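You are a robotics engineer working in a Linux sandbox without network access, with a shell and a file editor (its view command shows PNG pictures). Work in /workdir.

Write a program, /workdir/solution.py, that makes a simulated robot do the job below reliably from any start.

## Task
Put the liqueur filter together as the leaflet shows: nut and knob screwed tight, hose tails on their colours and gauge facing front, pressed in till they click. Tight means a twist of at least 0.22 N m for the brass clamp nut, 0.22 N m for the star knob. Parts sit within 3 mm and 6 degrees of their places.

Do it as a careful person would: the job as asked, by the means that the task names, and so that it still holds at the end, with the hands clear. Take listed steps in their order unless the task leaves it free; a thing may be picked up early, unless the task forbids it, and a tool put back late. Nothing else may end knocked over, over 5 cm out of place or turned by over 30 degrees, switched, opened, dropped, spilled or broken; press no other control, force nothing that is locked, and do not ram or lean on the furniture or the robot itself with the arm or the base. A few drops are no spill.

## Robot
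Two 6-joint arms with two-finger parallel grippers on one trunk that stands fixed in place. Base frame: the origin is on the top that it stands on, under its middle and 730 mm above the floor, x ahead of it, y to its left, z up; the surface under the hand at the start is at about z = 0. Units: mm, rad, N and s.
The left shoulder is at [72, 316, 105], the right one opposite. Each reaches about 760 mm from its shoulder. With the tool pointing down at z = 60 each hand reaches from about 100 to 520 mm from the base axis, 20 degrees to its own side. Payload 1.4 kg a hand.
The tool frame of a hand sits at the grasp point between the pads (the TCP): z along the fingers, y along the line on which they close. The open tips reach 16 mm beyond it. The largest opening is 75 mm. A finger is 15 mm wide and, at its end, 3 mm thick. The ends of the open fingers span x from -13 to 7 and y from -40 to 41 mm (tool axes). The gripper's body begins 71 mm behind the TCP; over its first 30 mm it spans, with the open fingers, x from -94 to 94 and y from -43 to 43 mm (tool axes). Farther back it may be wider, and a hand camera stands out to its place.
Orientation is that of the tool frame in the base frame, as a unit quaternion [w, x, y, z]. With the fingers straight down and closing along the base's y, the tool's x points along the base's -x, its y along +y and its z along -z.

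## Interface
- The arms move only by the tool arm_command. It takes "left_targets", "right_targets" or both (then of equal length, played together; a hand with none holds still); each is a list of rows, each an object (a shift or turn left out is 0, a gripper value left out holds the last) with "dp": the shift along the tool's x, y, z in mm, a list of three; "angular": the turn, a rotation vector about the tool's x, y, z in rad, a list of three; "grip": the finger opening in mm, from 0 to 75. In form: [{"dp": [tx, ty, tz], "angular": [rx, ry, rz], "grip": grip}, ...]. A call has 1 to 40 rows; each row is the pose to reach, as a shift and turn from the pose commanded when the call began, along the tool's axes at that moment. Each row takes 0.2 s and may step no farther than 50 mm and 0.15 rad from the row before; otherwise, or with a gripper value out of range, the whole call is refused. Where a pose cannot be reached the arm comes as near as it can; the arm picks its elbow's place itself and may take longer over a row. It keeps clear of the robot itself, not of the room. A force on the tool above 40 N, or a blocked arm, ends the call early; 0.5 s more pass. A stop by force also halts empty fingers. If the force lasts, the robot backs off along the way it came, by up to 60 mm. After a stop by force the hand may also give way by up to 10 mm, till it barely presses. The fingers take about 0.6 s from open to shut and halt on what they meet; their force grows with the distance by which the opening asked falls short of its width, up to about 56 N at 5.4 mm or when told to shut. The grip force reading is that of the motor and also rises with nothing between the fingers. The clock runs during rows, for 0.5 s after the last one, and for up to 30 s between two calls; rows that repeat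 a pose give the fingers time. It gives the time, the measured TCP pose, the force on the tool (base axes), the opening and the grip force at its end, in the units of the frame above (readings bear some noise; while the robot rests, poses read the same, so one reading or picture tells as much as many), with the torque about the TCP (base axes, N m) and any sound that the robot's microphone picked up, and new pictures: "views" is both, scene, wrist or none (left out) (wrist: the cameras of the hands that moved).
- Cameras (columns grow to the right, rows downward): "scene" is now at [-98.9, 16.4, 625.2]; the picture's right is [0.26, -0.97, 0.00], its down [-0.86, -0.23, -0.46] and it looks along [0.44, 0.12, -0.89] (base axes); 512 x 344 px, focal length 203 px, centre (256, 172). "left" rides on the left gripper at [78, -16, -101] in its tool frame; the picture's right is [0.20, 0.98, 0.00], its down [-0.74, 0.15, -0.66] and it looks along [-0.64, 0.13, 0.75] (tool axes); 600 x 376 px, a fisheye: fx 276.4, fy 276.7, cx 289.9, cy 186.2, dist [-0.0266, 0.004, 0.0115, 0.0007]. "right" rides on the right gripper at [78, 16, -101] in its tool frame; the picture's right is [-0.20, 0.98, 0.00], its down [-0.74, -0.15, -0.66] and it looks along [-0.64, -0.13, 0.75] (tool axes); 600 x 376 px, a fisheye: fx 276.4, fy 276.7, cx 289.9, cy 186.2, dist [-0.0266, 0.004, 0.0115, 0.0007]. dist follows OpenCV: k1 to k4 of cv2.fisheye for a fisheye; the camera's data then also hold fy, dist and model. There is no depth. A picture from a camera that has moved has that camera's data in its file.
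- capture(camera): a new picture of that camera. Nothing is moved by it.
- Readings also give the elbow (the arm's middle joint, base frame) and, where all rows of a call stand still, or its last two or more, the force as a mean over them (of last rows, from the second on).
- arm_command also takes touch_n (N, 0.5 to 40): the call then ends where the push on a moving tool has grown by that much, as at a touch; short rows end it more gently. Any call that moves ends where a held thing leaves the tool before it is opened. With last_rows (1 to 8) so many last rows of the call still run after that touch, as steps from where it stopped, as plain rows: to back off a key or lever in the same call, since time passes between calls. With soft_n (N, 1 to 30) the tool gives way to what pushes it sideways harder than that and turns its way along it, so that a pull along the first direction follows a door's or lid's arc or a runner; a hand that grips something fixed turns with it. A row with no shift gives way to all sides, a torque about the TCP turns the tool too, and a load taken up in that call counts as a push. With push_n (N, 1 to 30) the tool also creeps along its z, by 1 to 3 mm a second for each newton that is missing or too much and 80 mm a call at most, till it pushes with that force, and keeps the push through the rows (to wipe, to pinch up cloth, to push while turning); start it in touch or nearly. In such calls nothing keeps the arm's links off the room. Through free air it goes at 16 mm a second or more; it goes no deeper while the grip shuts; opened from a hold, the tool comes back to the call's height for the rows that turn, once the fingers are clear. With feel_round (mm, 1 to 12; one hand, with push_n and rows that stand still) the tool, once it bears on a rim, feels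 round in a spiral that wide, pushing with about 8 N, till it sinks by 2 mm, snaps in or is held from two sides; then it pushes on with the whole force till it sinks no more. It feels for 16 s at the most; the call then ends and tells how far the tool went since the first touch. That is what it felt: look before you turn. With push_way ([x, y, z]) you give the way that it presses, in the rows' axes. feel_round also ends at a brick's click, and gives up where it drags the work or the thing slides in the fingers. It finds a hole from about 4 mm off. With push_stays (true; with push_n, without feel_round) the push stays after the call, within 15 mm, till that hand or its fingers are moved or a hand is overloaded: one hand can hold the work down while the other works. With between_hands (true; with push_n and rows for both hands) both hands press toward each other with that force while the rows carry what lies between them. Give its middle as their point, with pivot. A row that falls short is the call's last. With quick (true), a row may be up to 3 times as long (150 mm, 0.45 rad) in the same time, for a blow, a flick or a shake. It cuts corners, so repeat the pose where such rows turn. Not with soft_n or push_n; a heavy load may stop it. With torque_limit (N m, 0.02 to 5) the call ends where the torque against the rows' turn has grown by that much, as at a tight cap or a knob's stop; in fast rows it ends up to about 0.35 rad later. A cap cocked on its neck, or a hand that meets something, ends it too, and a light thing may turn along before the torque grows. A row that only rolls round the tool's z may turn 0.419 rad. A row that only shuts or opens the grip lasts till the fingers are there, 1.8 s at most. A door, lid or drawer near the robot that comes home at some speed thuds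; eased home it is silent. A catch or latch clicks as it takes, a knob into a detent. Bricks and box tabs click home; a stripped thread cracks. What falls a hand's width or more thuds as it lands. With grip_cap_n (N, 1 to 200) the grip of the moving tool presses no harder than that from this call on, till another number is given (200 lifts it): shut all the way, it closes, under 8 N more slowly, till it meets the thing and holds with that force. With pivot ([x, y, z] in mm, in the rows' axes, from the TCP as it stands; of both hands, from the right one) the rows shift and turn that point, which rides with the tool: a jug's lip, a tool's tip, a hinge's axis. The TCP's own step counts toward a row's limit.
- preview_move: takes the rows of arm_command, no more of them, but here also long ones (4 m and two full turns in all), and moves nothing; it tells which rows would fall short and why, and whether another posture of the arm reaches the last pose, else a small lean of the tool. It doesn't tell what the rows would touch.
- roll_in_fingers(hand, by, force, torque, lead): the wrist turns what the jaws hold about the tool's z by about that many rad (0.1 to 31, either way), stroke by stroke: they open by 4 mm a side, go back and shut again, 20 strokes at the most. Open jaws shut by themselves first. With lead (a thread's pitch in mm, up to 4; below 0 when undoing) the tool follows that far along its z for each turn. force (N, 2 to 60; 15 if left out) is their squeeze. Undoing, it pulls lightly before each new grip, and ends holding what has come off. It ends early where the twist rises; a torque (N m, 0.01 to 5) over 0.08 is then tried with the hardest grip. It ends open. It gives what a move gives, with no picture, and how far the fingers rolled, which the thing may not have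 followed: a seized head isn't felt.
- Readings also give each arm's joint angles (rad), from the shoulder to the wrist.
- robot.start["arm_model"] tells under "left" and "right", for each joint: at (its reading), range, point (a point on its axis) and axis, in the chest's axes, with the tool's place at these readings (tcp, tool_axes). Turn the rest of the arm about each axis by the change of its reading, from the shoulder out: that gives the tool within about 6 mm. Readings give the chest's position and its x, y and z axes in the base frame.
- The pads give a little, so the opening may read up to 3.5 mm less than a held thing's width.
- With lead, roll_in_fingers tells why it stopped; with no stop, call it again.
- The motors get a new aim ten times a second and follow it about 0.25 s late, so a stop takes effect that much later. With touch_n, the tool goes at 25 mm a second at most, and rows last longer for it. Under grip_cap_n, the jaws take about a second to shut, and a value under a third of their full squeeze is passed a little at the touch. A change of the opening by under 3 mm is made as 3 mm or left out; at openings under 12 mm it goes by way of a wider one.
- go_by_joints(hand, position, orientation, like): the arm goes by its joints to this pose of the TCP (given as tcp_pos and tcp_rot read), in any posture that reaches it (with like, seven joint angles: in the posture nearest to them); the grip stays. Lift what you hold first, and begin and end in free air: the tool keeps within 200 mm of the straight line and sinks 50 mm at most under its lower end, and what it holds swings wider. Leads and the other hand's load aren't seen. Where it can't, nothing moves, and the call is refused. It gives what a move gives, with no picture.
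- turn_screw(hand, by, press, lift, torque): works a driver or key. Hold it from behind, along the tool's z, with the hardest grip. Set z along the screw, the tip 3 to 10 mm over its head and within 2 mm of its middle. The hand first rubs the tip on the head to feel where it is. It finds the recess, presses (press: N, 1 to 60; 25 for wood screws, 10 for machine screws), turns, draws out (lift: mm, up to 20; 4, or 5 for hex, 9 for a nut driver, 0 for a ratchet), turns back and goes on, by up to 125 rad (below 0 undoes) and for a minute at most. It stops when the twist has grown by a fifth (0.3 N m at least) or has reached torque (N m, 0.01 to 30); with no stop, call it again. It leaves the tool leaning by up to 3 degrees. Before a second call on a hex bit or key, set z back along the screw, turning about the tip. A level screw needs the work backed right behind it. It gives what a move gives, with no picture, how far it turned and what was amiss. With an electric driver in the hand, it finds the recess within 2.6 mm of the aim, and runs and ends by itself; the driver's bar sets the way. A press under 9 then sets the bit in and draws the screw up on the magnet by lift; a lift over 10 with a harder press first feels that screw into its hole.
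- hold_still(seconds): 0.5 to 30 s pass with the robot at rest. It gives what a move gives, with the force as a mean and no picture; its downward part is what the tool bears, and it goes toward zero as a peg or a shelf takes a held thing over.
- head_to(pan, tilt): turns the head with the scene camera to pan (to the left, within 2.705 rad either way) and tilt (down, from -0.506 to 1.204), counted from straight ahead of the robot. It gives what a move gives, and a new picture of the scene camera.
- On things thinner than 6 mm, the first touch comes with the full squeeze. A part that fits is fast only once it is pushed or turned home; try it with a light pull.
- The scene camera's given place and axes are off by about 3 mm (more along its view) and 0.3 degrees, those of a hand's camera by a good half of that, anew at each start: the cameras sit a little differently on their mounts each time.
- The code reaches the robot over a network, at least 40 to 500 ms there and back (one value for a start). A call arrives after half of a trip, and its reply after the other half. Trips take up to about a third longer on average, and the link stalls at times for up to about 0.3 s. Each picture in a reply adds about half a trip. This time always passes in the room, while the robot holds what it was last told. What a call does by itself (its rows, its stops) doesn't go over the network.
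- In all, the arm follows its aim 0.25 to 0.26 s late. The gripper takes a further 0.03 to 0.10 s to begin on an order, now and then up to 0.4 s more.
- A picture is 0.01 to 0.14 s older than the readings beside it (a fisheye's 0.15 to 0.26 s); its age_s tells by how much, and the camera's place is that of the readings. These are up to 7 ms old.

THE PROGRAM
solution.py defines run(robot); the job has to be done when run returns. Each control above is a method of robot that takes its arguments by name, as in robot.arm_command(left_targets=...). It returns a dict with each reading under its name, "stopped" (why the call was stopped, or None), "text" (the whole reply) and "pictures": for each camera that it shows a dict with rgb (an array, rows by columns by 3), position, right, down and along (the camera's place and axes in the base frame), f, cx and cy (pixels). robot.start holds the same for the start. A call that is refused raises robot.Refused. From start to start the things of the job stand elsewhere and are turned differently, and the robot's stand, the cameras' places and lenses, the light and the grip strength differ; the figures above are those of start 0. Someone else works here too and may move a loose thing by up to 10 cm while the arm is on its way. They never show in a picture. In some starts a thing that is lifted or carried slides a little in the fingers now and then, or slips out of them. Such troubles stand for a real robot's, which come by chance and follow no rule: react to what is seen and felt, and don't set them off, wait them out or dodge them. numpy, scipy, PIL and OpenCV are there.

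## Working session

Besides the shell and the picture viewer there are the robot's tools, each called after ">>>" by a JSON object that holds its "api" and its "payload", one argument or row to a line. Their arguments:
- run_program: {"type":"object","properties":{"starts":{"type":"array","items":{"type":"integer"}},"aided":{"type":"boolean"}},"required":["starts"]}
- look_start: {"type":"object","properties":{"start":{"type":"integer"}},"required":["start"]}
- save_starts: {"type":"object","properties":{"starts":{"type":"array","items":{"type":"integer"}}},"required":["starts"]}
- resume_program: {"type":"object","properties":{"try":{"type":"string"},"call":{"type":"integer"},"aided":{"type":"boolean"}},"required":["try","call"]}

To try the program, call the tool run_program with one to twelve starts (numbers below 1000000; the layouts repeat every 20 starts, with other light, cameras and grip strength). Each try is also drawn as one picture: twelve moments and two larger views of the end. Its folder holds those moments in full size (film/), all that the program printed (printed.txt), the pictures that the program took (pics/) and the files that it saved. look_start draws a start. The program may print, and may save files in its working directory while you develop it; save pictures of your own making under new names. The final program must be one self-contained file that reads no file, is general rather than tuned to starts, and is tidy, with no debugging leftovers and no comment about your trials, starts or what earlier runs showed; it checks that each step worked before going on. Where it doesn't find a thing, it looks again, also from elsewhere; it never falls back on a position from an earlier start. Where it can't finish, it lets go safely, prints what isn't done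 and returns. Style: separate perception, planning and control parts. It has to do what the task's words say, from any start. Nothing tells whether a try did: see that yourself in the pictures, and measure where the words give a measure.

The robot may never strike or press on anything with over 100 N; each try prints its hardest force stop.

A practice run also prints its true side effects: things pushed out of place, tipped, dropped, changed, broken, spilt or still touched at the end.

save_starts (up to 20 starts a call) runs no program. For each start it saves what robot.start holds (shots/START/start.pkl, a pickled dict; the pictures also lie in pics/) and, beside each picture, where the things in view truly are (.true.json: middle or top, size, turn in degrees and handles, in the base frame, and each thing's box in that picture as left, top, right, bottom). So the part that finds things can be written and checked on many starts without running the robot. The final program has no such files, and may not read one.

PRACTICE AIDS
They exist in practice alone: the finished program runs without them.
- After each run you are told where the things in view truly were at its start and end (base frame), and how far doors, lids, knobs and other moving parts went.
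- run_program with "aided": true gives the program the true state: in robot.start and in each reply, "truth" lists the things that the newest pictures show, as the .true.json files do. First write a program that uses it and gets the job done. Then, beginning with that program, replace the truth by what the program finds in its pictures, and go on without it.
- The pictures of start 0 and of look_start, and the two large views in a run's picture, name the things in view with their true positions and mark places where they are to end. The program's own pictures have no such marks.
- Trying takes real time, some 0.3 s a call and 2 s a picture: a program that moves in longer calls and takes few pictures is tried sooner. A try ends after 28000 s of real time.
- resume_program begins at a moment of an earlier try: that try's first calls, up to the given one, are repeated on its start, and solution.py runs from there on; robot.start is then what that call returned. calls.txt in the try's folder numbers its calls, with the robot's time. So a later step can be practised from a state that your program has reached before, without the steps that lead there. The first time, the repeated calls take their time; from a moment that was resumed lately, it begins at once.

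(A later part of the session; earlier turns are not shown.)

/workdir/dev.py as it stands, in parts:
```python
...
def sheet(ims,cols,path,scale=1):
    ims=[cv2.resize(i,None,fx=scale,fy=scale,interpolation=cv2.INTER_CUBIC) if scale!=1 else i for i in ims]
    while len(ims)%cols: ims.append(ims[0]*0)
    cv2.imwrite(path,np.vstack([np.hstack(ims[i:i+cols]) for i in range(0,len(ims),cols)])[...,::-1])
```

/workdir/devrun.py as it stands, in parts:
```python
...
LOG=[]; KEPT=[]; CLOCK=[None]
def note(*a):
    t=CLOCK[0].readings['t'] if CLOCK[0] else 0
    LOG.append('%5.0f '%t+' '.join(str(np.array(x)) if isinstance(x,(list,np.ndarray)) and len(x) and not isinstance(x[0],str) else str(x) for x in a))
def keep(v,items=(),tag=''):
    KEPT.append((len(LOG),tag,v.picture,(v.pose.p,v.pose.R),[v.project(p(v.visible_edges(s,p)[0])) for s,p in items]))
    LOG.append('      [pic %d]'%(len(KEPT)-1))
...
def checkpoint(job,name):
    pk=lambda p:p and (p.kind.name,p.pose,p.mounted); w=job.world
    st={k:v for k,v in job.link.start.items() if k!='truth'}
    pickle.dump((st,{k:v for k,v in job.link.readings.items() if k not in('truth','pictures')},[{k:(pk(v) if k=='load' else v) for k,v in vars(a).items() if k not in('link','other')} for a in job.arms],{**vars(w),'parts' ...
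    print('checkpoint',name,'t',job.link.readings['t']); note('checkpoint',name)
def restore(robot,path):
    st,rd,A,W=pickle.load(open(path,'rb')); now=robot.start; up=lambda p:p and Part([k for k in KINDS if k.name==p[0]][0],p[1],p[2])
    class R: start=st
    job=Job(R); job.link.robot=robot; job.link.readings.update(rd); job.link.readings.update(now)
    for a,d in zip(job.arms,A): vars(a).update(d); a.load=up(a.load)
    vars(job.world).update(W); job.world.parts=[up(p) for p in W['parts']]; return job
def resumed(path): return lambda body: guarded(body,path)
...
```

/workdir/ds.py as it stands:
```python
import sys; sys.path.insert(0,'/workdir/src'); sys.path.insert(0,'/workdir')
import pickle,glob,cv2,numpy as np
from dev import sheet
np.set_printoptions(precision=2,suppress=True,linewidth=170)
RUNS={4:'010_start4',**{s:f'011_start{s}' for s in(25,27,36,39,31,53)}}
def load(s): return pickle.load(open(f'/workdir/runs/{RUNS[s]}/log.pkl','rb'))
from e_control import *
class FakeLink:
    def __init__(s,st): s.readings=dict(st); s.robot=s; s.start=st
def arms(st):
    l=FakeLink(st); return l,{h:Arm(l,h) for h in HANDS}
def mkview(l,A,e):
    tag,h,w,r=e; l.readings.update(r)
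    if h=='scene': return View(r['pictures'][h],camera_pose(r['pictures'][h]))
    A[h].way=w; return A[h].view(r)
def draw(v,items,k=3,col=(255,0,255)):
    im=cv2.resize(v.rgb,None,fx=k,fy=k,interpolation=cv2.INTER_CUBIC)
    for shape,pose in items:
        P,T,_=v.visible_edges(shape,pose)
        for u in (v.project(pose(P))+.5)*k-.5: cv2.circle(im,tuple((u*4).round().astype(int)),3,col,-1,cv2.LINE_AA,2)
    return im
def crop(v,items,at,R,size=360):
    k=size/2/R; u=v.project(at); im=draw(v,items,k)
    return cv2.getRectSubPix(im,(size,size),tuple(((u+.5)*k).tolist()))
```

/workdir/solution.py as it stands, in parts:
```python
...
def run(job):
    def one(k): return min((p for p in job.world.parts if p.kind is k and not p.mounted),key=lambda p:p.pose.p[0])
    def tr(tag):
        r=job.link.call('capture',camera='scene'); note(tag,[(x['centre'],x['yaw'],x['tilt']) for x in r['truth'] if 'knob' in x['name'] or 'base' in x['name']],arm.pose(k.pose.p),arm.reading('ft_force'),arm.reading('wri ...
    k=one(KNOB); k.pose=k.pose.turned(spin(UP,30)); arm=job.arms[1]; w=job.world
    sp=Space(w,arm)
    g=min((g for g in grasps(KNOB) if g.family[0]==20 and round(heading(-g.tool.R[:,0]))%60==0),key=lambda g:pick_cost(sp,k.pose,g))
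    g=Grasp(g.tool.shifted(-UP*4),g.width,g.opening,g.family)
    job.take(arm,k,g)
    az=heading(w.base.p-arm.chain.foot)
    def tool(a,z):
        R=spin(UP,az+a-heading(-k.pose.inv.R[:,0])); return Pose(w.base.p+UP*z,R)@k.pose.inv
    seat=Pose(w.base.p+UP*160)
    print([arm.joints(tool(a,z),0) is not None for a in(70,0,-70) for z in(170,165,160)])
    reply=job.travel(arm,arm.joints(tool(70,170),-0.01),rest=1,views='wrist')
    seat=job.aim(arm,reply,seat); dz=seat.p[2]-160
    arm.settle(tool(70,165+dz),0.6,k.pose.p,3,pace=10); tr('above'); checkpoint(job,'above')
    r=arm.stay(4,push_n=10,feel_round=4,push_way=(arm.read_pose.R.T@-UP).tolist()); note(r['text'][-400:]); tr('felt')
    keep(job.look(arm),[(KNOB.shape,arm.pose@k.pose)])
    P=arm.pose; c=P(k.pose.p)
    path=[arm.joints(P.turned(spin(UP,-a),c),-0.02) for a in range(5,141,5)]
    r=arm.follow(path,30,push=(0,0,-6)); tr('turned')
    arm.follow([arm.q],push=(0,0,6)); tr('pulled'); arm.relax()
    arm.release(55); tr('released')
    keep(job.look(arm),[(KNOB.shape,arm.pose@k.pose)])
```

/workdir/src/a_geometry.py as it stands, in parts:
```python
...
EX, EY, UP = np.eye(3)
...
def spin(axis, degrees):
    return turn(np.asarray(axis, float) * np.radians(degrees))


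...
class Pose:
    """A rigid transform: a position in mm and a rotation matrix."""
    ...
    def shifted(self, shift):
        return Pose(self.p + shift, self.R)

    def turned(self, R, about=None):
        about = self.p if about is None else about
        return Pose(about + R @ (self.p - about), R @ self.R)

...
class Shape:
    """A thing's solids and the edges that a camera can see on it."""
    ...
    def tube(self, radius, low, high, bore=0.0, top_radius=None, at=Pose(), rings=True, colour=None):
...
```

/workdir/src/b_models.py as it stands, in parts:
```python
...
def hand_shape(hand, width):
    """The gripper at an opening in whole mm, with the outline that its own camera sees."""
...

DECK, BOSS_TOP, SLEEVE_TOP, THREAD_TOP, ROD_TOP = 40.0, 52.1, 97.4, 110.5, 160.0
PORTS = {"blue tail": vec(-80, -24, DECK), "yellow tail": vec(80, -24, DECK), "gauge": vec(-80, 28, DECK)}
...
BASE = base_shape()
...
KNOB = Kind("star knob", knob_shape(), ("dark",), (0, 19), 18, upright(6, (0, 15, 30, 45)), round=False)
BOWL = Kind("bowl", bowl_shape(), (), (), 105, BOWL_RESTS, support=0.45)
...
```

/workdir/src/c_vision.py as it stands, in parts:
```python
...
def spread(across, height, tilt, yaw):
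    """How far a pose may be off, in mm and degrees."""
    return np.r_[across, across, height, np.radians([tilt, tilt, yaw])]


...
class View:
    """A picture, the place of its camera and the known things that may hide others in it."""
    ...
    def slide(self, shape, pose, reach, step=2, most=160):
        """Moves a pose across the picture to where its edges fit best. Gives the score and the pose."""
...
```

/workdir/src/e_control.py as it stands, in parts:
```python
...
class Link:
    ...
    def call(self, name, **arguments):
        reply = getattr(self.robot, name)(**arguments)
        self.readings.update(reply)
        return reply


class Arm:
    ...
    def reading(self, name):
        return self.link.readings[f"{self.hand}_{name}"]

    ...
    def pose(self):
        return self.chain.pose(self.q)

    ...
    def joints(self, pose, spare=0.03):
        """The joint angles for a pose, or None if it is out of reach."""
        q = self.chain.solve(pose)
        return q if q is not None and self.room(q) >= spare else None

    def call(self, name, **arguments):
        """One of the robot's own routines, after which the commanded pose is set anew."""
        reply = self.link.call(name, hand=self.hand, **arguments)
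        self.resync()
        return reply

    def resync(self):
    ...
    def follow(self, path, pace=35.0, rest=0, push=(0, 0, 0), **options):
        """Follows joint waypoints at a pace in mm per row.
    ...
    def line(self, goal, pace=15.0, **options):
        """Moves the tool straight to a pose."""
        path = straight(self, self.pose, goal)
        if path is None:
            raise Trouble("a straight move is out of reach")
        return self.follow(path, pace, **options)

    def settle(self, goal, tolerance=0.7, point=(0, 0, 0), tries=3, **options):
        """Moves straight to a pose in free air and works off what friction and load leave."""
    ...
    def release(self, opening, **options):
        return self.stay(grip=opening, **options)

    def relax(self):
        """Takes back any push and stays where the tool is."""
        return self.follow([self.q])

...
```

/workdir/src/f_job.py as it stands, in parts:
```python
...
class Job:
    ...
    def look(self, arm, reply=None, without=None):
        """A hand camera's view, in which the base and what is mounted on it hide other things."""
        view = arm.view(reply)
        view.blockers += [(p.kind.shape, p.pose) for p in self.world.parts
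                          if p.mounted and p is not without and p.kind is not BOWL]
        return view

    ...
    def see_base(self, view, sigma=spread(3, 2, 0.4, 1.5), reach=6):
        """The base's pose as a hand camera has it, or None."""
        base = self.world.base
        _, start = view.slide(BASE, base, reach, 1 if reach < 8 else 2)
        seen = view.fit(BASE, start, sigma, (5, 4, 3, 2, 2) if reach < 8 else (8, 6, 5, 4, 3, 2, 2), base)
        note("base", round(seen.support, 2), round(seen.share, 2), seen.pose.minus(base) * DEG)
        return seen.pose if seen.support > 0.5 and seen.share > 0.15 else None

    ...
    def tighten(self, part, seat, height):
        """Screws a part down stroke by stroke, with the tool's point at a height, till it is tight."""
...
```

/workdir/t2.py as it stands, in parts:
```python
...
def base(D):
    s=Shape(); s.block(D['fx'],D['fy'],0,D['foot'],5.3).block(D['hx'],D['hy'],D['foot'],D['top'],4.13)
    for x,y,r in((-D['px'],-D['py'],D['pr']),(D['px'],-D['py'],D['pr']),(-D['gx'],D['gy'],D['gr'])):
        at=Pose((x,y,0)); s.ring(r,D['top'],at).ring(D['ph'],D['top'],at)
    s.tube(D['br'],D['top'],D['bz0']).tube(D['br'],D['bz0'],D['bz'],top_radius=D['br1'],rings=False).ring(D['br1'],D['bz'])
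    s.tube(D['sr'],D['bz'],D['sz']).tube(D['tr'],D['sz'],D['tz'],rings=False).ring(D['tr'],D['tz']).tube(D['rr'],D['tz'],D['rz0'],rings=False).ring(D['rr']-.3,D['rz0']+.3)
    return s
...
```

>>> {"api": "resume_program", "payload": {
  "try": "021_start9",
  "call": 323,
  "aided": true
}}

```text
start 9: the program ran to its end; ended at 799 s after 10 calls; force stops 0; side effects: fl knob is still touched; picture: runs/025_start9/film.png
truly, at the start (base frame, mm): filter base middle [351.0, -2.0, 81.0], turned -88.0 degrees; drain disc middle [412.0, 420.0, 13.0], turned -80.0 degrees; filter pad middle [313.0, 381.0, 18.0], turned 90.0 degrees; drain disc middle [406.0, 334.0, 13.0], turned 68.0 degrees; filter pad middle [313.0, 291.0, 18.0], turned 90.0 degrees; drain disc middle [389.0, 201.0, 13.0], turned 90.0 degrees; filter pad middle [314.0, 201.0, 18.0], turned 90.0 degrees; drain disc middle [112.0, 418.0, 5.0], turned -10.0 degrees; bowl seal middle [383.0, -219.0, 19.0], turned 90.0 degrees; filter bowl middle [454.0, -325.0, 60.0], turned 15.0 degrees; brass clamp nut middle [223.0, 269.0, 15.0], turned 76.0 degrees; star knob middle [239.0, 201.0, 21.0], turned 90.0 degrees; blue hose tail middle [268.0, -211.0, 33.0], turned -90.0 degrees; yellow hose tail middle [239.0, -297.0, 20.0], turned 92.0 degrees; pressure gauge middle [268.0, -351.0, 44.0], turned -90.0 degrees; bowl board middle [353.0, -281.0, 10.0], turned -90.0 degrees
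truly, at the end (base frame, mm): filter base middle [169.0, -12.0, 81.0], turned -88.0 degrees; drain disc middle [169.0, -13.0, 99.0], turned 175.0 degrees; filter pad middle [170.0, -13.0, 64.0], turned -5.0 degrees; drain disc middle [169.0, -13.0, 85.0], turned -15.0 degrees; filter pad middle [169.0, -13.0, 78.0], turned 14.0 degrees; drain disc middle [169.0, -12.0, 71.0], turned 37.0 degrees; filter pad middle [169.0, -13.0, 92.0], turned 28.0 degrees; drain disc middle [169.0, -12.0, 57.0], turned 38.0 degrees; bowl seal middle [169.0, -12.0, 43.0], turned 73.0 degrees; filter bowl middle [169.0, -13.0, 97.0], turned 122.0 degrees; brass clamp nut middle [169.0, -12.0, 111.0], turned -23.0 degrees; star knob middle [168.0, -8.0, 176.0], turned 170.0 degrees; blue hose tail middle [267.0, -212.0, 33.0], turned -90.0 degrees; yellow hose tail middle [239.0, -298.0, 20.0], turned 1.0 degrees; pressure gauge middle [267.0, -352.0, 44.0], turned -90.0 degrees; disc board middle [313.0, 291.0, 11.0], turned -90.0 degrees
[True, True, True, True, True, True, True, True, True]
Traceback (most recent call last):
  File "/workdir/devrun.py", line 61, in run
    try: body(job)
         ~~~~^^^^^
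  File "solution.py", line 19, in run
    seat=job.aim(arm,reply,seat); dz=seat.p[2]-160
  File "/workdir/src/f_job.py", line 188, in aim
    raise Trouble("the base is not where it was")
d_planning.Trouble: the base is not where it was

cpu 1
```

```bash
cd /workdir; cat runs/025_start9/log.txt | cut -c1-600; python3 show.py 025s9:all 5 300
```

```text
  781 see star knob 0.77 0.8 1.0 [ 2.   0.7  5.1  0.6 -0.7  0.6]
  781 colour 0.7374585796449635
  788 at [ 0.5 -0.  -0.1  0.  -0.  -0.1]
  790 width 38.9 26.7
  792 load 0.69 0.87 [ 2.7  0.2 -3.   0.4 -0.9  0.7]
      [pic 0]
  798 load 0.63 0.88 [-0.1 -0.1  0.1 -0.4 -0.1 -0.2]
      [pic 1]
  798 base 0.49 0.36 [ 1.4  2.2  2.4  0.  -0.6  0.2]
      [pic 2]
  798 Traceback (most recent call last):
  File "/workdir/devrun.py", line 61, in run
    try: body(job)
         ~~~~^^^^^
  File "solution.py", line 19, in run
    seat=job.aim(arm,reply,seat); dz=seat.p[2]-160
  File "/workdir/src/f_job.py", line 188, in aim
    raise Trouble("the base is not where it was")
d_planning.Trouble: the base is not where it was
```

```bash
cd /workdir; sed -i "s/seen.support > 0.5 and seen.share > 0.15/seen.support > 0.42 and seen.share > 0.15/" src/f_job.py; sed -i "s/tool(70,170),-0.01/tool(70,178),-0.01/" solution.py
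```

```text
(no output)
```

>>> {"api": "resume_program", "payload": {
  "try": "021_start9",
  "call": 323,
  "aided": true
}}

```text
start 9: the program ran to its end; ended at 803 s after 14 calls; force stops 0; side effects: fl knob is still touched; picture: runs/026_start9/film.png
truly, at the start (base frame, mm): filter base middle [351.0, -2.0, 81.0], turned -88.0 degrees; drain disc middle [412.0, 420.0, 13.0], turned -80.0 degrees; filter pad middle [313.0, 381.0, 18.0], turned 90.0 degrees; drain disc middle [406.0, 334.0, 13.0], turned 68.0 degrees; filter pad middle [313.0, 291.0, 18.0], turned 90.0 degrees; drain disc middle [389.0, 201.0, 13.0], turned 90.0 degrees; filter pad middle [314.0, 201.0, 18.0], turned 90.0 degrees; drain disc middle [112.0, 418.0, 5.0], turned -10.0 degrees; bowl seal middle [383.0, -219.0, 19.0], turned 90.0 degrees; filter bowl middle [454.0, -325.0, 60.0], turned 15.0 degrees; brass clamp nut middle [223.0, 269.0, 15.0], turned 76.0 degrees; star knob middle [239.0, 201.0, 21.0], turned 90.0 degrees; blue hose tail middle [268.0, -211.0, 33.0], turned -90.0 degrees; yellow hose tail middle [239.0, -297.0, 20.0], turned 92.0 degrees; pressure gauge middle [268.0, -351.0, 44.0], turned -90.0 degrees; bowl board middle [353.0, -281.0, 10.0], turned -90.0 degrees
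truly, at the end (base frame, mm): filter base middle [169.0, -12.0, 81.0], turned -88.0 degrees; drain disc middle [169.0, -13.0, 99.0], turned 175.0 degrees; filter pad middle [170.0, -13.0, 64.0], turned -5.0 degrees; drain disc middle [169.0, -13.0, 85.0], turned -15.0 degrees; filter pad middle [169.0, -13.0, 78.0], turned 14.0 degrees; drain disc middle [169.0, -12.0, 71.0], turned 37.0 degrees; filter pad middle [169.0, -13.0, 92.0], turned 28.0 degrees; drain disc middle [169.0, -12.0, 57.0], turned 38.0 degrees; bowl seal middle [169.0, -12.0, 43.0], turned 73.0 degrees; filter bowl middle [169.0, -13.0, 97.0], turned 122.0 degrees; brass clamp nut middle [169.0, -12.0, 111.0], turned -23.0 degrees; star knob middle [170.0, -11.0, 179.0], turned 171.0 degrees; blue hose tail middle [267.0, -212.0, 33.0], turned -90.0 degrees; yellow hose tail middle [239.0, -298.0, 20.0], turned 1.0 degrees; pressure gauge middle [267.0, -352.0, 44.0], turned -90.0 degrees; disc board middle [313.0, 291.0, 11.0], turned -90.0 degrees
[True, True, True, True, True, True, True, True, True]
^^^^^^^^^^^^^^^^^^^^^^^^^^^^^^^^^^^^^^^^^^^^^^^^^^^^^^^^^^^^^^^^^^^^^^^^^
  File "/workdir/devrun.py", line 8, in <genexpr>
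    LOG.append('%5.0f '%t+' '.join(str(np.array(x)) if isinstance(x,(list,np.ndarray)) and len(x) and not isinstance(x[0],str) else str(x) for x in a))
                                       ~~~~~~~~^^^
ValueError: setting an array element with a sequence. The requested array has an inhomogeneous shape after 2 dimensions. The detected shape was (2, 3) + inhomogeneous part.

cpu 1
```

```bash
cd /workdir; cat runs/026_start9/log.txt | cut -c1-600; python3 show.py 026s9:all 5 300
```

```text
  781 see star knob 0.81 0.87 1.0 [ 2.5  3.   5.4  0.8 -0.5  0.5]
  781 colour 0.7612498675447863
  788 at [ 1.   2.5  2.4  0.5 -0.5 -0.1]
  790 width 38.9 26.8
  792 load 0.76 0.94 [ 5.3  0.3 -2.8 -0.3  0.1  0.2]
      [pic 0]
  799 load 0.72 0.94 [-0.4 -0.1  0.4  0.7 -0.3  0.8]
      [pic 1]
  799 base 0.45 0.36 [ 1.3  1.4  2.6 -0.2 -0.7  0.1]
      [pic 2]
  802 Traceback (most recent call last):
  File "/workdir/devrun.py", line 61, in run
    try: body(job)
         ~~~~^^^^^
  File "solution.py", line 20, in run
    arm.settle(tool(70,165+dz),0.6,k.pose.p,3,pace=10); tr('above'); checkpoint(job,'above')
                                                        ~~^^^^^^^^^
  File "solution.py", line 7, in tr
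    r=job.link.call('capture',camera='scene'); note(tag,[(x['centre'],x['yaw'],x['tilt']) for x in r['truth'] if 'knob' in x['name'] or 'base' in x['name']],arm.pose(k.pose.p),arm.reading('ft_force'),arm.reading('wrist_torque'))
                                               ~~~~^^^^^^^^^^^^^^^^^^^^^^^^^^^^^^^^^^^^^^^^^^^^^^^^^^^^^^^^^^^^^^^^^^^^^^^^^^^^^^^^^^^^^^^^^^^^^^^^^^^^^^^^^^^^^^^^^^^^^^^^^^^^^^^^^^^^^^^^^^^^^^^^^^^^^^^^^^^^^^^^^^^^^^^^^^^^^^^^^
  File "/workdir/devrun.py", line 8, in note
    LOG.append('%5.0f '%t+' '.join(str(np.array(x)) if isinstance(x,(list,np.ndarray)) and len(x) and not isinstance(x[0],str) else str(x) for x in a))
                          ~~~~~~~~^^^^^^^^^^^^^^^^^^^^^^^^^^^^^^^^^^^^^^^^^^^^^^^^^^^^^^^^^^^^^^^^^^^^^^^^^^^^^^^^^^^^^^^^^^^^^^^^^^^^^^^^^^^^^^^^^^^^
  File "/workdir/devrun.py", line 8, in <genexpr>
    LOG.append('%5.0f '%t+' '.join(str(np.array(x)) if isinstance(x,(list,np.ndarray)) and len(x) and not isinstance(x[0],str) else str(x) for x in a))
                                       ~~~~~~~~^^^
ValueError: setting an array element with a sequence. The requested array has an inhomogeneous shape after 2 dimensions. The detected shape was (2, 3) + inhomogeneous part.
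```

```bash
cd /workdir; python3 - <<'E'
s=open('devrun.py').read()
s=s.replace("""    LOG.append('%5.0f '%t+' '.join(str(np.array(x)) if isinstance(x,(list,np.ndarray)) and len(x) and not isinstance(x[0],str) else str(x) for x in a))""",
"""    LOG.append('%5.0f '%t+' '.join('%.2f'%x if isinstance(x,float) else str(x) for x in a))""")
open('devrun.py','w').write(s)
E
```

```text
(no output)
```

>>> {"api": "resume_program", "payload": {
  "try": "021_start9",
  "call": 323,
  "aided": true
}}

```text
start 9: the program ran to its end; ended at 839 s after 26 calls; force stops 0; side effects: none; picture: runs/027_start9/film.png
truly, at the start (base frame, mm): filter base middle [351.0, -2.0, 81.0], turned -88.0 degrees; drain disc middle [412.0, 420.0, 13.0], turned -80.0 degrees; filter pad middle [313.0, 381.0, 18.0], turned 90.0 degrees; drain disc middle [406.0, 334.0, 13.0], turned 68.0 degrees; filter pad middle [313.0, 291.0, 18.0], turned 90.0 degrees; drain disc middle [389.0, 201.0, 13.0], turned 90.0 degrees; filter pad middle [314.0, 201.0, 18.0], turned 90.0 degrees; drain disc middle [112.0, 418.0, 5.0], turned -10.0 degrees; bowl seal middle [383.0, -219.0, 19.0], turned 90.0 degrees; filter bowl middle [454.0, -325.0, 60.0], turned 15.0 degrees; brass clamp nut middle [223.0, 269.0, 15.0], turned 76.0 degrees; star knob middle [239.0, 201.0, 21.0], turned 90.0 degrees; blue hose tail middle [268.0, -211.0, 33.0], turned -90.0 degrees; yellow hose tail middle [239.0, -297.0, 20.0], turned 92.0 degrees; pressure gauge middle [268.0, -351.0, 44.0], turned -90.0 degrees; bowl board middle [353.0, -281.0, 10.0], turned -90.0 degrees
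truly, at the end (base frame, mm): filter base middle [169.0, -12.0, 81.0], turned -88.0 degrees; drain disc middle [169.0, -13.0, 99.0], turned 175.0 degrees; filter pad middle [170.0, -13.0, 64.0], turned -5.0 degrees; drain disc middle [169.0, -13.0, 85.0], turned -15.0 degrees; filter pad middle [169.0, -13.0, 78.0], turned 14.0 degrees; drain disc middle [169.0, -12.0, 71.0], turned 37.0 degrees; filter pad middle [169.0, -13.0, 92.0], turned 28.0 degrees; drain disc middle [169.0, -12.0, 57.0], turned 38.0 degrees; bowl seal middle [169.0, -12.0, 43.0], turned 73.0 degrees; filter bowl middle [169.0, -13.0, 97.0], turned 122.0 degrees; brass clamp nut middle [169.0, -12.0, 111.0], turned -23.0 degrees; star knob middle [191.0, 122.0, 16.0], turned -122.0 degrees; blue hose tail middle [267.0, -212.0, 33.0], turned -90.0 degrees; yellow hose tail middle [239.0, -298.0, 20.0], turned 1.0 degrees; pressure gauge middle [267.0, -352.0, 44.0], turned -90.0 degrees; disc board middle [313.0, 291.0, 11.0], turned -90.0 degrees
[True, True, True, True, True, True, True, True, True]
checkpoint above t 802.9
cpu 1
```

```bash
cd /workdir; cat runs/027_start9/log.txt | cut -c1-600; python3 show.py 027s9:all 5 300
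```

```text
  781 see star knob 0.81 0.86 1.00 [ 2.   0.6  5.3  0.5 -0.6  0.5]
  781 colour 0.77
  789 at [ 0.3 -0.2  0.6  0.   0.   0. ]
  791 width 38.90 26.90
  793 load 0.71 0.88 [ 1.4  0.4  0.5 -0.1 -1.2  0.3]
      [pic 0]
  799 load 0.71 0.87 [-0.4 -0.1  0.5  0.7 -0.4  1.4]
      [pic 1]
  799 base 0.43 0.39 [ 2.2  1.8  2.7 -0.2 -0.7  0.3]
      [pic 2]
  803 above [([169.0, -12.0, 81.0], -88.0, 0), ([171.0, -8.0, 178.0], 170.0, 1)] [175.6  -9.9 169.1] [2.2, 0.4, -0.2] [0.0, 0.06, 0.07]
  803 checkpoint above
  823 
right_grip_width: 38.9
right_grip_force: 26.8
right_joint angles: [1.164, 0.058, 0.0, 1.511, 1.351, 1.22, -1.227]
right_elbow: [74.1, -268.1, 369.2]
right joints allow a turn about the tool's z of: [3.491, -0.698]
the right tool went since the first touch: [0.6, 0.3, 0.1]
chest position: [0.1, 0.0, 104.9]
chest axes: [[1.0, 0.0, 0.0], [0.0, 1.0, 0.0], [0.0, 0.0, 1.0]]
head pan, tilt: [0.0, 1.049]
  823 felt [([169.0, -12.0, 81.0], -88.0, 0), ([172.0, -6.0, 175.0], 170.0, 4)] [176.8  -6.9 164.5] [0.4, 0.5, 1.3] [-0.04, 0.01, 0.0]
      [pic 3]
  830 turned [([169.0, -12.0, 81.0], -88.0, 0), ([171.0, -14.0, 175.0], 31.0, 5)] [172.8 -15.2 164.8] [-0.1, -3.6, 2.8] [0.0, 0.02, 0.03]
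  833 pulled [([169.0, -12.0, 81.0], -88.0, 0), ([172.0, -13.0, 178.0], 31.0, 5)] [174.3 -13.7 169.2] [-0.3, 0.0, -2.0] [0.0, 0.02, -0.02]
  837 released [([169.0, -12.0, 81.0], -88.0, 0), ([190.0, 121.0, 16.0], -122.0, 55)] [175.  -12.  171.9] [-0.6, -1.3, -0.7] [-0.01, 0.01, 0.0]
      [pic 4]
```

```bash
cd /workdir; grep " 802.9" runs/027_start9/calls.txt; cat > solution.py <<'E'
import sys; sys.path.insert(0,"/workdir")
from devrun import *
@resumed('/workdir/runs/027_start9/above.ck')
def run(job):
    arm=job.arms[1]; k=arm.load; w=job.world
    def tr(tag):
        r=job.link.call('capture',camera='scene'); x=[x for x in r['truth'] if 'knob' in x['name']][0]; note(tag,x['centre'],x['yaw'],x['tilt'],x['foot_top_z'],arm.pose(k.pose.p),arm.reading('ft_force'),arm.reading('wrist_torque'))
        return vec(*x['centre'])
    for i in range(2):
        c=tr('above'); arm.settle(arm.pose.shifted(vec(169.2,-12.4,176)-c),0.4,k.pose.p,3)
    tr('aligned'); keep(job.look(arm),[(KNOB.shape,arm.pose@k.pose)])
    P=arm.pose
    for dz in (3,6,9,12):
        arm.line(P.shifted(-UP*dz),5); tr('down%d'%dz)
    keep(job.look(arm),[(KNOB.shape,arm.pose@k.pose)])
    P=arm.pose; c=P(k.pose.p)
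    for a0 in (0,45,90):
        path=[arm.joints(P.turned(spin(UP,-a),c),-0.02) for a in range(a0+5,a0+46,5)]
        r=arm.follow(path,30,push=(0,0,-6)); tr('turned')
    arm.follow([arm.q],push=(0,0,6)); tr('pulled'); arm.relax()
    arm.release(55); tr('released')
    keep(job.look(arm),[(KNOB.shape,arm.pose@k.pose)])
E
```

```text
336 802.9 s arm_command
```

>>> {"api": "resume_program", "payload": {
  "try": "027_start9",
  "call": 336,
  "aided": true
}}

```text
start 9: the program ran to its end; ended at 804 s after 1 calls; force stops 0; side effects: fl knob is still touched; picture: runs/028_start9/film.png
truly, at the start (base frame, mm): filter base middle [351.0, -2.0, 81.0], turned -88.0 degrees; drain disc middle [412.0, 420.0, 13.0], turned -80.0 degrees; filter pad middle [313.0, 381.0, 18.0], turned 90.0 degrees; drain disc middle [406.0, 334.0, 13.0], turned 68.0 degrees; filter pad middle [313.0, 291.0, 18.0], turned 90.0 degrees; drain disc middle [389.0, 201.0, 13.0], turned 90.0 degrees; filter pad middle [314.0, 201.0, 18.0], turned 90.0 degrees; drain disc middle [112.0, 418.0, 5.0], turned -10.0 degrees; bowl seal middle [383.0, -219.0, 19.0], turned 90.0 degrees; filter bowl middle [454.0, -325.0, 60.0], turned 15.0 degrees; brass clamp nut middle [223.0, 269.0, 15.0], turned 76.0 degrees; star knob middle [239.0, 201.0, 21.0], turned 90.0 degrees; blue hose tail middle [268.0, -211.0, 33.0], turned -90.0 degrees; yellow hose tail middle [239.0, -297.0, 20.0], turned 92.0 degrees; pressure gauge middle [268.0, -351.0, 44.0], turned -90.0 degrees; bowl board middle [353.0, -281.0, 10.0], turned -90.0 degrees
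truly, at the end (base frame, mm): filter base middle [169.0, -12.0, 81.0], turned -88.0 degrees; drain disc middle [169.0, -13.0, 99.0], turned 175.0 degrees; filter pad middle [170.0, -13.0, 64.0], turned -5.0 degrees; drain disc middle [169.0, -13.0, 85.0], turned -15.0 degrees; filter pad middle [169.0, -13.0, 78.0], turned 14.0 degrees; drain disc middle [169.0, -12.0, 71.0], turned 37.0 degrees; filter pad middle [169.0, -13.0, 92.0], turned 28.0 degrees; drain disc middle [169.0, -12.0, 57.0], turned 38.0 degrees; bowl seal middle [169.0, -12.0, 43.0], turned 73.0 degrees; filter bowl middle [169.0, -13.0, 97.0], turned 122.0 degrees; brass clamp nut middle [169.0, -12.0, 111.0], turned -23.0 degrees; star knob middle [171.0, -8.0, 178.0], turned 170.0 degrees; blue hose tail middle [267.0, -212.0, 33.0], turned -90.0 degrees; yellow hose tail middle [239.0, -298.0, 20.0], turned 1.0 degrees; pressure gauge middle [267.0, -352.0, 44.0], turned -90.0 degrees; disc board middle [313.0, 291.0, 11.0], turned -90.0 degrees
ne 10, in run
    c=tr('above'); arm.settle(arm.pose.shifted(vec(169.2,-12.4,176)-c),0.4,k.pose.p,3)
  File "solution.py", line 7, in tr
    r=job.link.call('capture',camera='scene'); x=[x for x in r['truth'] if 'knob' in x['name']][0]; note(tag,x['centre'],x['yaw'],x['tilt'],x['foot_top_z'],arm.pose(k.pose.p),arm.reading('ft_force'),arm.reading('wrist_torque'))
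                                                 ~~~~~~~~~~~~~~~~~~~~~~~~~~~~~~~~~~~~~~~~~~~~~~^^^
IndexError: list index out of range

cpu 0
```

```bash
cd /workdir; cat runs/028_start9/log.txt | cut -c1-600; python3 show.py 028s9:all 3 450
```

```text
  803 Traceback (most recent call last):
  File "/workdir/devrun.py", line 61, in run
    try: body(job)
         ~~~~^^^^^
  File "solution.py", line 10, in run
    c=tr('above'); arm.settle(arm.pose.shifted(vec(169.2,-12.4,176)-c),0.4,k.pose.p,3)
  File "solution.py", line 7, in tr
    r=job.link.call('capture',camera='scene'); x=[x for x in r['truth'] if 'knob' in x['name']][0]; note(tag,x['centre'],x['yaw'],x['tilt'],x['foot_top_z'],arm.pose(k.pose.p),arm.reading('ft_force'),arm.reading('wrist_torque'))
                                                 ~~~~~~~~~~~~~~~~~~~~~~~~~~~~~~~~~~~~~~~~~~~~~~^^^
IndexError: list index out of range
Traceback (most recent call last):
  File "/workdir/show.py", line 17, in <module>
    a=sys.argv[1:]; show(a[0],*[int(x) for x in a[1:]])
                    ~~~~^^^^^^^^^^^^^^^^^^^^^^^^^^^^^^^
  File "/workdir/show.py", line 15, in show
    sheet(ims,min(cols,len(ims)),'/workdir/v/a.png')
    ~~~~~^^^^^^^^^^^^^^^^^^^^^^^^^^^^^^^^^^^^^^^^^^^
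  File "/workdir/dev.py", line 88, in sheet
    while len(ims)%cols: ims.append(ims[0]*0)
          ~~~~~~~~^~~~~
ZeroDivisionError: integer modulo by zero
```

View /workdir/v/a.png

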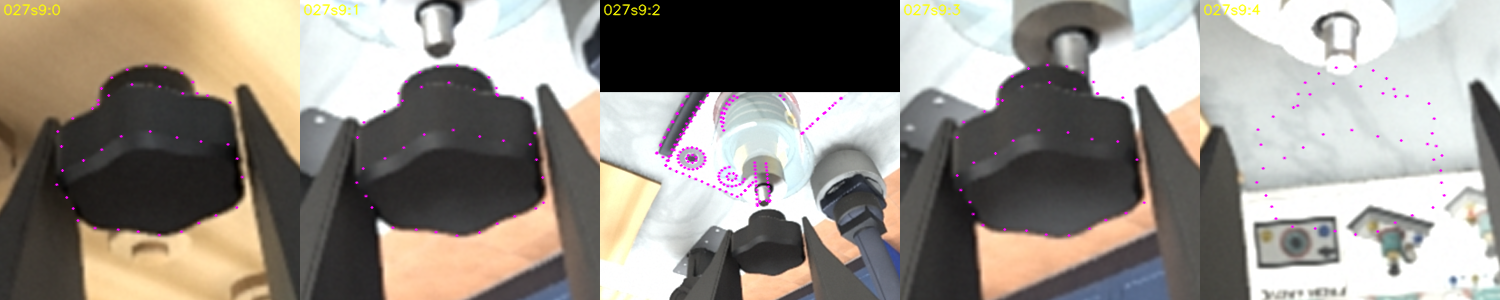

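```bash
cd /workdir; sed -i "s/camera='scene'/camera='right'/; s/169.2,-12.4,176/169.2,-12.4,178/" solution.py
```

```text
(no output)
```

>>> {"api": "resume_program", "payload": {
  "try": "027_start9",
  "call": 336,
  "aided": true
}}

```text
start 9: the program ran to its end; ended at 838 s after 31 calls; force stops 0; side effects: none; picture: runs/029_start9/film.png
truly, at the start (base frame, mm): filter base middle [351.0, -2.0, 81.0], turned -88.0 degrees; drain disc middle [412.0, 420.0, 13.0], turned -80.0 degrees; filter pad middle [313.0, 381.0, 18.0], turned 90.0 degrees; drain disc middle [406.0, 334.0, 13.0], turned 68.0 degrees; filter pad middle [313.0, 291.0, 18.0], turned 90.0 degrees; drain disc middle [389.0, 201.0, 13.0], turned 90.0 degrees; filter pad middle [314.0, 201.0, 18.0], turned 90.0 degrees; drain disc middle [112.0, 418.0, 5.0], turned -10.0 degrees; bowl seal middle [383.0, -219.0, 19.0], turned 90.0 degrees; filter bowl middle [454.0, -325.0, 60.0], turned 15.0 degrees; brass clamp nut middle [223.0, 269.0, 15.0], turned 76.0 degrees; star knob middle [239.0, 201.0, 21.0], turned 90.0 degrees; blue hose tail middle [268.0, -211.0, 33.0], turned -90.0 degrees; yellow hose tail middle [239.0, -297.0, 20.0], turned 92.0 degrees; pressure gauge middle [268.0, -351.0, 44.0], turned -90.0 degrees; bowl board middle [353.0, -281.0, 10.0], turned -90.0 degrees
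truly, at the end (base frame, mm): filter base middle [169.0, -12.0, 81.0], turned -88.0 degrees; drain disc middle [169.0, -13.0, 99.0], turned 175.0 degrees; filter pad middle [170.0, -13.0, 64.0], turned -5.0 degrees; drain disc middle [169.0, -13.0, 85.0], turned -15.0 degrees; filter pad middle [169.0, -13.0, 78.0], turned 14.0 degrees; drain disc middle [169.0, -12.0, 71.0], turned 37.0 degrees; filter pad middle [169.0, -13.0, 92.0], turned 28.0 degrees; drain disc middle [169.0, -12.0, 57.0], turned 38.0 degrees; bowl seal middle [169.0, -12.0, 43.0], turned 73.0 degrees; filter bowl middle [169.0, -13.0, 97.0], turned 122.0 degrees; brass clamp nut middle [169.0, -12.0, 111.0], turned -23.0 degrees; star knob middle [169.0, -12.0, 170.0], turned 36.0 degrees; blue hose tail middle [267.0, -212.0, 33.0], turned -90.0 degrees; yellow hose tail middle [239.0, -298.0, 20.0], turned 1.0 degrees; pressure gauge middle [267.0, -352.0, 44.0], turned -90.0 degrees; disc board middle [313.0, 291.0, 11.0], turned -90.0 degrees
cpu 0
```

```bash
cd /workdir; cat runs/029_start9/log.txt | cut -c1-600; python3 show.py 029s9:all 3 450
```

```text
  803 above [171.0, -8.0, 178.0] 170.00 1 [165.0, 192.0] [175.7  -9.7 168.8] [1.7, 0.8, 0.1] [-0.06, 0.0, 0.01]
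  807 above [171.0, -12.0, 177.0] 170.00 1 [164.0, 191.0] [175.3 -13.6 167.8] [-0.5, -1.6, -3.8] [-0.01, -0.02, 0.02]
  811 aligned [169.0, -12.0, 179.0] 170.00 1 [166.0, 193.0] [173.5 -13.6 169.6] [-2.0, -3.4, -3.0] [0.0, 0.0, -0.05]
      [pic 0]
  813 down3 [170.0, -11.0, 176.0] 170.00 1 [162.0, 189.0] [174.5 -11.6 166.1] [-0.4, 2.0, 0.6] [-0.05, 0.05, -0.02]
  815 down6 [170.0, -11.0, 173.0] 171.00 1 [160.0, 187.0] [174.3 -12.2 164.7] [1.0, 2.4, 1.3] [-0.02, 0.0, -0.01]
  817 down9 [169.0, -12.0, 170.0] 170.00 0 [157.0, 183.0] [174.3 -13.8 160.9] [1.1, 3.2, 2.3] [-0.09, 0.01, 0.01]
  818 down12 [169.0, -12.0, 170.0] 170.00 0 [157.0, 183.0] [174.5 -13.6 160.7] [4.0, 3.2, 4.6] [-0.52, 0.39, 0.04]
      [pic 1]
  823 turned [169.0, -12.0, 170.0] 126.00 0 [157.0, 183.0] [172.7 -14.4 160.3] [2.3, 1.3, 8.0] [-0.22, 0.26, 0.06]
  826 turned [169.0, -12.0, 170.0] 81.00 0 [157.0, 183.0] [171.3 -14.4 160. ] [-1.7, -1.3, 5.1] [-0.09, -0.19, 0.08]
  830 turned [169.0, -12.0, 170.0] 36.00 0 [157.0, 183.0] [170.2 -12.8 160. ] [0.3, -3.8, 3.2] [0.1, 0.04, 0.06]
  832 pulled [169.0, -12.0, 170.0] 36.00 0 [157.0, 183.0] [170.5 -12.1 161.2] [0.6, -3.2, -6.5] [0.25, 0.05, 0.0]
  836 released [169.0, -12.0, 170.0] 36.00 0 [157.0, 183.0] [170.1 -12.2 160.7] [-0.2, -2.6, -2.2] [-0.01, 0.0, 0.04]
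      [pic 2]
```

```bash
cd /workdir; sed -i 's/97.4, 110.5, 160.0/97.4, 110.5, 162.0/' src/b_models.py; cat > t19.py <<'E'
from devrun import *
import ds
class Rb: start={}
job=restore(Rb,'runs/027_start9/above.ck'); a=job.arms[1]; k=a.load; base=job.world.base
print(base.p, k.pose.p)
ims=[]
for run,i,true in (('027',1,None),('027',3,(2.8,6.4,162)),('029',0,(0,0.4,166)),('029',1,(0,0,157)),('029',2,(0,0,157))):
    _,_,P,(p,R),_=pickle.load(open(f'runs/{run}_start9/kept.pkl','rb'))[i]
    cam=Pose(p,R); tool=cam@a.mount.inv
    v=View(P,cam,[(hand_shape('right',39 if (run,i)!=('029',2) else 55),tool)],tool)
    kn=v.fit(KNOB.shape,tool@k.pose,spread(3,3,4,4),(5,4,3,2,2))
    v.blockers.append((KNOB.shape,kn.pose))
    b=v.fit(BASE,v.slide(BASE,base,14,2)[1],spread(6,2,.4,3),(8,6,5,4,3,2,2),base)
    bw=base@Pose(UP*45)
    bo=v.fit(BOWL.shape,v.slide(BOWL.shape,bw,12,1)[1],spread(6,4,.5,.1),(5,4,3,2,2),bw)
    neck=Shape(1.0).tube(13.3,85,105,5.8)
    ne=v.fit(neck,bo.pose,spread(6,4,.5,.1),(4,3,2,2),bw)
    print(run,i,true,'knob',kn.pose.p,'%.2f'%kn.support,'| base %.2f'%b.support,kn.pose.p-b.pose(UP*160)+UP*160,'| bowl %.2f'%bo.support,kn.pose.p-bo.pose(UP*105)+UP*150,'| neck %.2f'%ne.support,kn.pose.p-ne.pose(UP*105)+UP*150)
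    v.blockers.pop()
    ims.append(ds.crop(v,[(KNOB.shape,kn.pose),(neck,ne.pose)],kn.pose.p,70,500))
ds.sheet(ims,3,'v/a.png')
E
python3 t19.py
```

```text
[174.78 -11.4    0.  ] [ 4.96  0.26 19.14]
027 1 None knob [171.76 -11.55 176.47] 0.69 | base 0.32 [ -1.67  -1.43 175.73] | bowl 0.40 [ -1.36   0.77 176.71] | neck 0.59 [ -4.38   4.28 170.57]
027 3 (2.8, 6.4, 162) knob [177.28  -6.92 165.08] 0.72 | base 0.31 [  3.56   3.96 166.17] | bowl 0.47 [  4.31   3.95 167.19] | neck 0.70 [ -0.26   9.93 159.91]
029 0 (0, 0.4, 166) knob [173.05 -12.76 170.03] 0.71 | base 0.31 [  0.49  -3.09 170.97] | bowl 0.45 [  1.9   -2.36 172.54] | neck 0.67 [ -2.38   3.04 164.14]
029 1 (0, 0, 157) knob [174.   -13.16 161.14] 0.68 | base 0.37 [ -2.98  -5.2  157.72] | bowl 0.52 [  1.99  -2.84 163.  ] | neck 0.82 [ -2.51   3.27 154.87]
029 2 (0, 0, 157) knob [171.37 -12.31 160.48] 0.79 | base 0.44 [ -0.99  -1.52 158.91] | bowl 0.51 [ -1.27   1.42 160.12] | neck 0.63 [  3.46   0.8  154.91]
```

View /workdir/v/a.png

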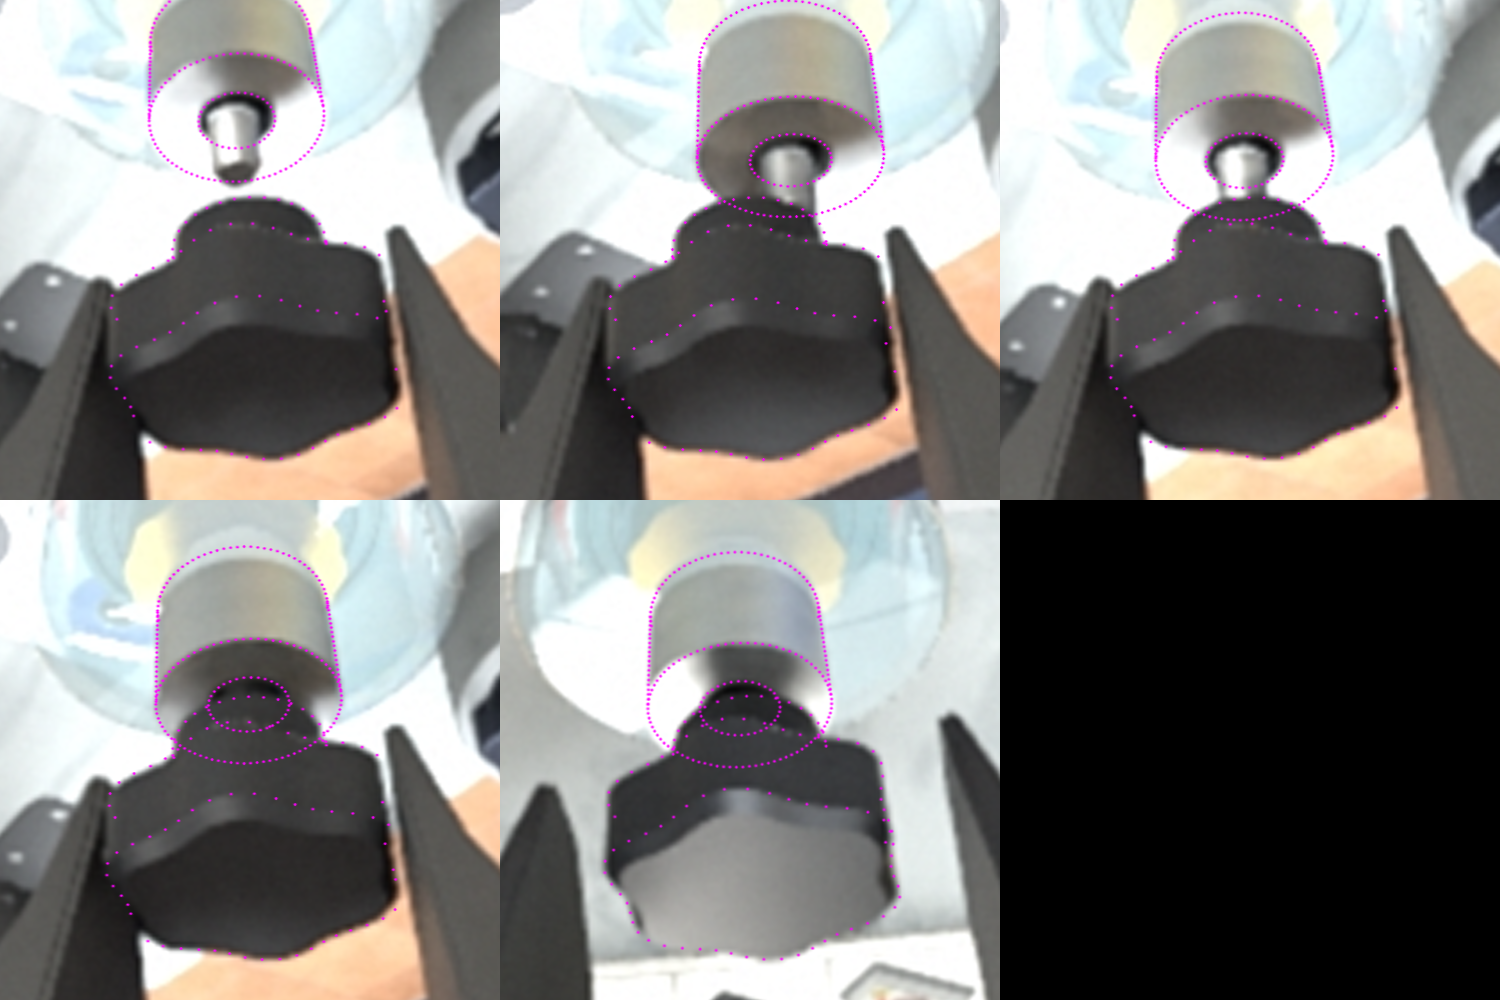

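```bash
cd /workdir; tail -3 runs/029_start9/calls.txt; cat > solution.py <<'E'
import sys; sys.path.insert(0,"/workdir")
from devrun import *
@resumed('/workdir/runs/027_start9/above.ck')
def run(job):
    arm=job.arms[1]; k=arm.load; w=job.world; arm.resync(); arm.load=None
    k.pose,k.mounted=w.base@Pose(UP*157),True; w.parts.append(k)
    arm.line(arm.pose.shifted(-arm.pose.axis*40))
    job.tighten(k,KNOB_SEAT,167); checkpoint(job,'knobtight')
E
```

```text
365 836.4 s arm_command
366 836.8 s capture
367 837.3 s capture
```

>>> {"api": "resume_program", "payload": {
  "try": "029_start9",
  "call": 367,
  "aided": true
}}

```text
start 9: the program ran to its end; ended at 839 s after 1 calls; force stops 0; side effects: none; picture: runs/030_start9/film.png
truly, at the start (base frame, mm): filter base middle [351.0, -2.0, 81.0], turned -88.0 degrees; drain disc middle [412.0, 420.0, 13.0], turned -80.0 degrees; filter pad middle [313.0, 381.0, 18.0], turned 90.0 degrees; drain disc middle [406.0, 334.0, 13.0], turned 68.0 degrees; filter pad middle [313.0, 291.0, 18.0], turned 90.0 degrees; drain disc middle [389.0, 201.0, 13.0], turned 90.0 degrees; filter pad middle [314.0, 201.0, 18.0], turned 90.0 degrees; drain disc middle [112.0, 418.0, 5.0], turned -10.0 degrees; bowl seal middle [383.0, -219.0, 19.0], turned 90.0 degrees; filter bowl middle [454.0, -325.0, 60.0], turned 15.0 degrees; brass clamp nut middle [223.0, 269.0, 15.0], turned 76.0 degrees; star knob middle [239.0, 201.0, 21.0], turned 90.0 degrees; blue hose tail middle [268.0, -211.0, 33.0], turned -90.0 degrees; yellow hose tail middle [239.0, -297.0, 20.0], turned 92.0 degrees; pressure gauge middle [268.0, -351.0, 44.0], turned -90.0 degrees; bowl board middle [353.0, -281.0, 10.0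], turned -90.0 degrees
truly, at the end (base frame, mm): filter base middle [169.0, -12.0, 81.0], turned -88.0 degrees; drain disc middle [169.0, -13.0, 99.0], turned 175.0 degrees; filter pad middle [170.0, -13.0, 64.0], turned -5.0 degrees; drain disc middle [169.0, -13.0, 85.0], turned -15.0 degrees; filter pad middle [169.0, -13.0, 78.0], turned 14.0 degrees; drain disc middle [169.0, -12.0, 71.0], turned 37.0 degrees; filter pad middle [169.0, -13.0, 92.0], turned 28.0 degrees; drain disc middle [169.0, -12.0, 57.0], turned 38.0 degrees; bowl seal middle [169.0, -12.0, 43.0], turned 73.0 degrees; filter bowl middle [169.0, -13.0, 97.0], turned 122.0 degrees; brass clamp nut middle [169.0, -12.0, 111.0], turned -23.0 degrees; star knob middle [169.0, -12.0, 170.0], turned 36.0 degrees; blue hose tail middle [267.0, -212.0, 33.0], turned -90.0 degrees; yellow hose tail middle [239.0, -298.0, 20.0], turned 1.0 degrees; pressure gauge middle [267.0, -352.0, 44.0], turned -90.0 degrees; disc board middle [313.0, 291.0, 11.0], turned -90.0 degrees
Traceback (most recent call last):
  File "/workdir/devrun.py", line 61, in run
    try: body(job)
         ~~~~^^^^^
  File "solution.py", line 7, in run
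    arm.line(arm.pose.shifted(-arm.pose.axis*40))
    ~~~~~~~~^^^^^^^^^^^^^^^^^^^^^^^^^^^^^^^^^^^^^
  File "/workdir/src/e_control.py", line 144, in line
    raise Trouble("a straight move is out of reach")
d_planning.Trouble: a straight move is out of reach

cpu 0
```

```bash
cd /workdir; cat runs/030_start9/log.txt | cut -c1-200
```

```text
  839 Traceback (most recent call last):
  File "/workdir/devrun.py", line 61, in run
    try: body(job)
         ~~~~^^^^^
  File "solution.py", line 7, in run
    arm.line(arm.pose.shifted(-arm.pose.axis*40))
    ~~~~~~~~^^^^^^^^^^^^^^^^^^^^^^^^^^^^^^^^^^^^^
  File "/workdir/src/e_control.py", line 144, in line
    raise Trouble("a straight move is out of reach")
d_planning.Trouble: a straight move is out of reach
```

```bash
cd /workdir; sed -i "s/    arm.line(arm.pose.shifted(-arm.pose.axis\*40))/    arm.follow([raised(arm,arm.q,215)],15)/" solution.py
```

```text
(no output)
```

>>> {"api": "resume_program", "payload": {
  "try": "029_start9",
  "call": 367,
  "aided": true
}}

```text
start 9: the program ran to its end; ended at 1138 s after 83 calls; force stops 0; side effects: none; picture: runs/031_start9/film.png
truly, at the start (base frame, mm): filter base middle [351.0, -2.0, 81.0], turned -88.0 degrees; drain disc middle [412.0, 420.0, 13.0], turned -80.0 degrees; filter pad middle [313.0, 381.0, 18.0], turned 90.0 degrees; drain disc middle [406.0, 334.0, 13.0], turned 68.0 degrees; filter pad middle [313.0, 291.0, 18.0], turned 90.0 degrees; drain disc middle [389.0, 201.0, 13.0], turned 90.0 degrees; filter pad middle [314.0, 201.0, 18.0], turned 90.0 degrees; drain disc middle [112.0, 418.0, 5.0], turned -10.0 degrees; bowl seal middle [383.0, -219.0, 19.0], turned 90.0 degrees; filter bowl middle [454.0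, -325.0, 60.0], turned 15.0 degrees; brass clamp nut middle [223.0, 269.0, 15.0], turned 76.0 degrees; star knob middle [239.0, 201.0, 21.0], turned 90.0 degrees; blue hose tail middle [268.0, -211.0, 33.0], turned -90.0 degrees; yellow hose tail middle [239.0, -297.0, 20.0], turned 92.0 degrees; pressure gauge middle [268.0, -351.0, 44.0], turned -90.0 degrees; bowl board middle [353.0, -281.0, 10.0], turned -90.0 degrees
truly, at the end (base frame, mm): filter base middle [169.0, -12.0, 81.0], turned -88.0 degrees; drain disc middle [169.0, -12.0, 99.0], turned 175.0 degrees; filter pad middle [170.0, -13.0, 64.0], turned -5.0 degrees; drain disc middle [169.0, -13.0, 85.0], turned -15.0 degrees; filter pad middle [169.0, -13.0, 78.0], turned 14.0 degrees; drain disc middle [169.0, -12.0, 71.0], turned 37.0 degrees; filter pad middle [169.0, -12.0, 92.0], turned 28.0 degrees; drain disc middle [169.0, -12.0, 57.0], turned 38.0 degrees; bowl seal middle [169.0, -12.0, 42.0], turned 73.0 degrees; filter bowl middle [169.0, -13.0, 97.0], turned 121.0 degrees; brass clamp nut middle [169.0, -12.0, 111.0], turned -23.0 degrees; star knob middle [169.0, -12.0, 163.0], turned 134.0 degrees; blue hose tail middle [267.0, -212.0, 33.0], turned -90.0 degrees; yellow hose tail middle [239.0, -298.0, 20.0], turned 1.0 degrees; pressure gauge middle [267.0, -352.0, 44.0], turned -90.0 degrees; disc board middle [313.0, 291.0, 11.0], turned -90.0 degrees
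checkpoint knobtight t 1137.7
cpu 2
```

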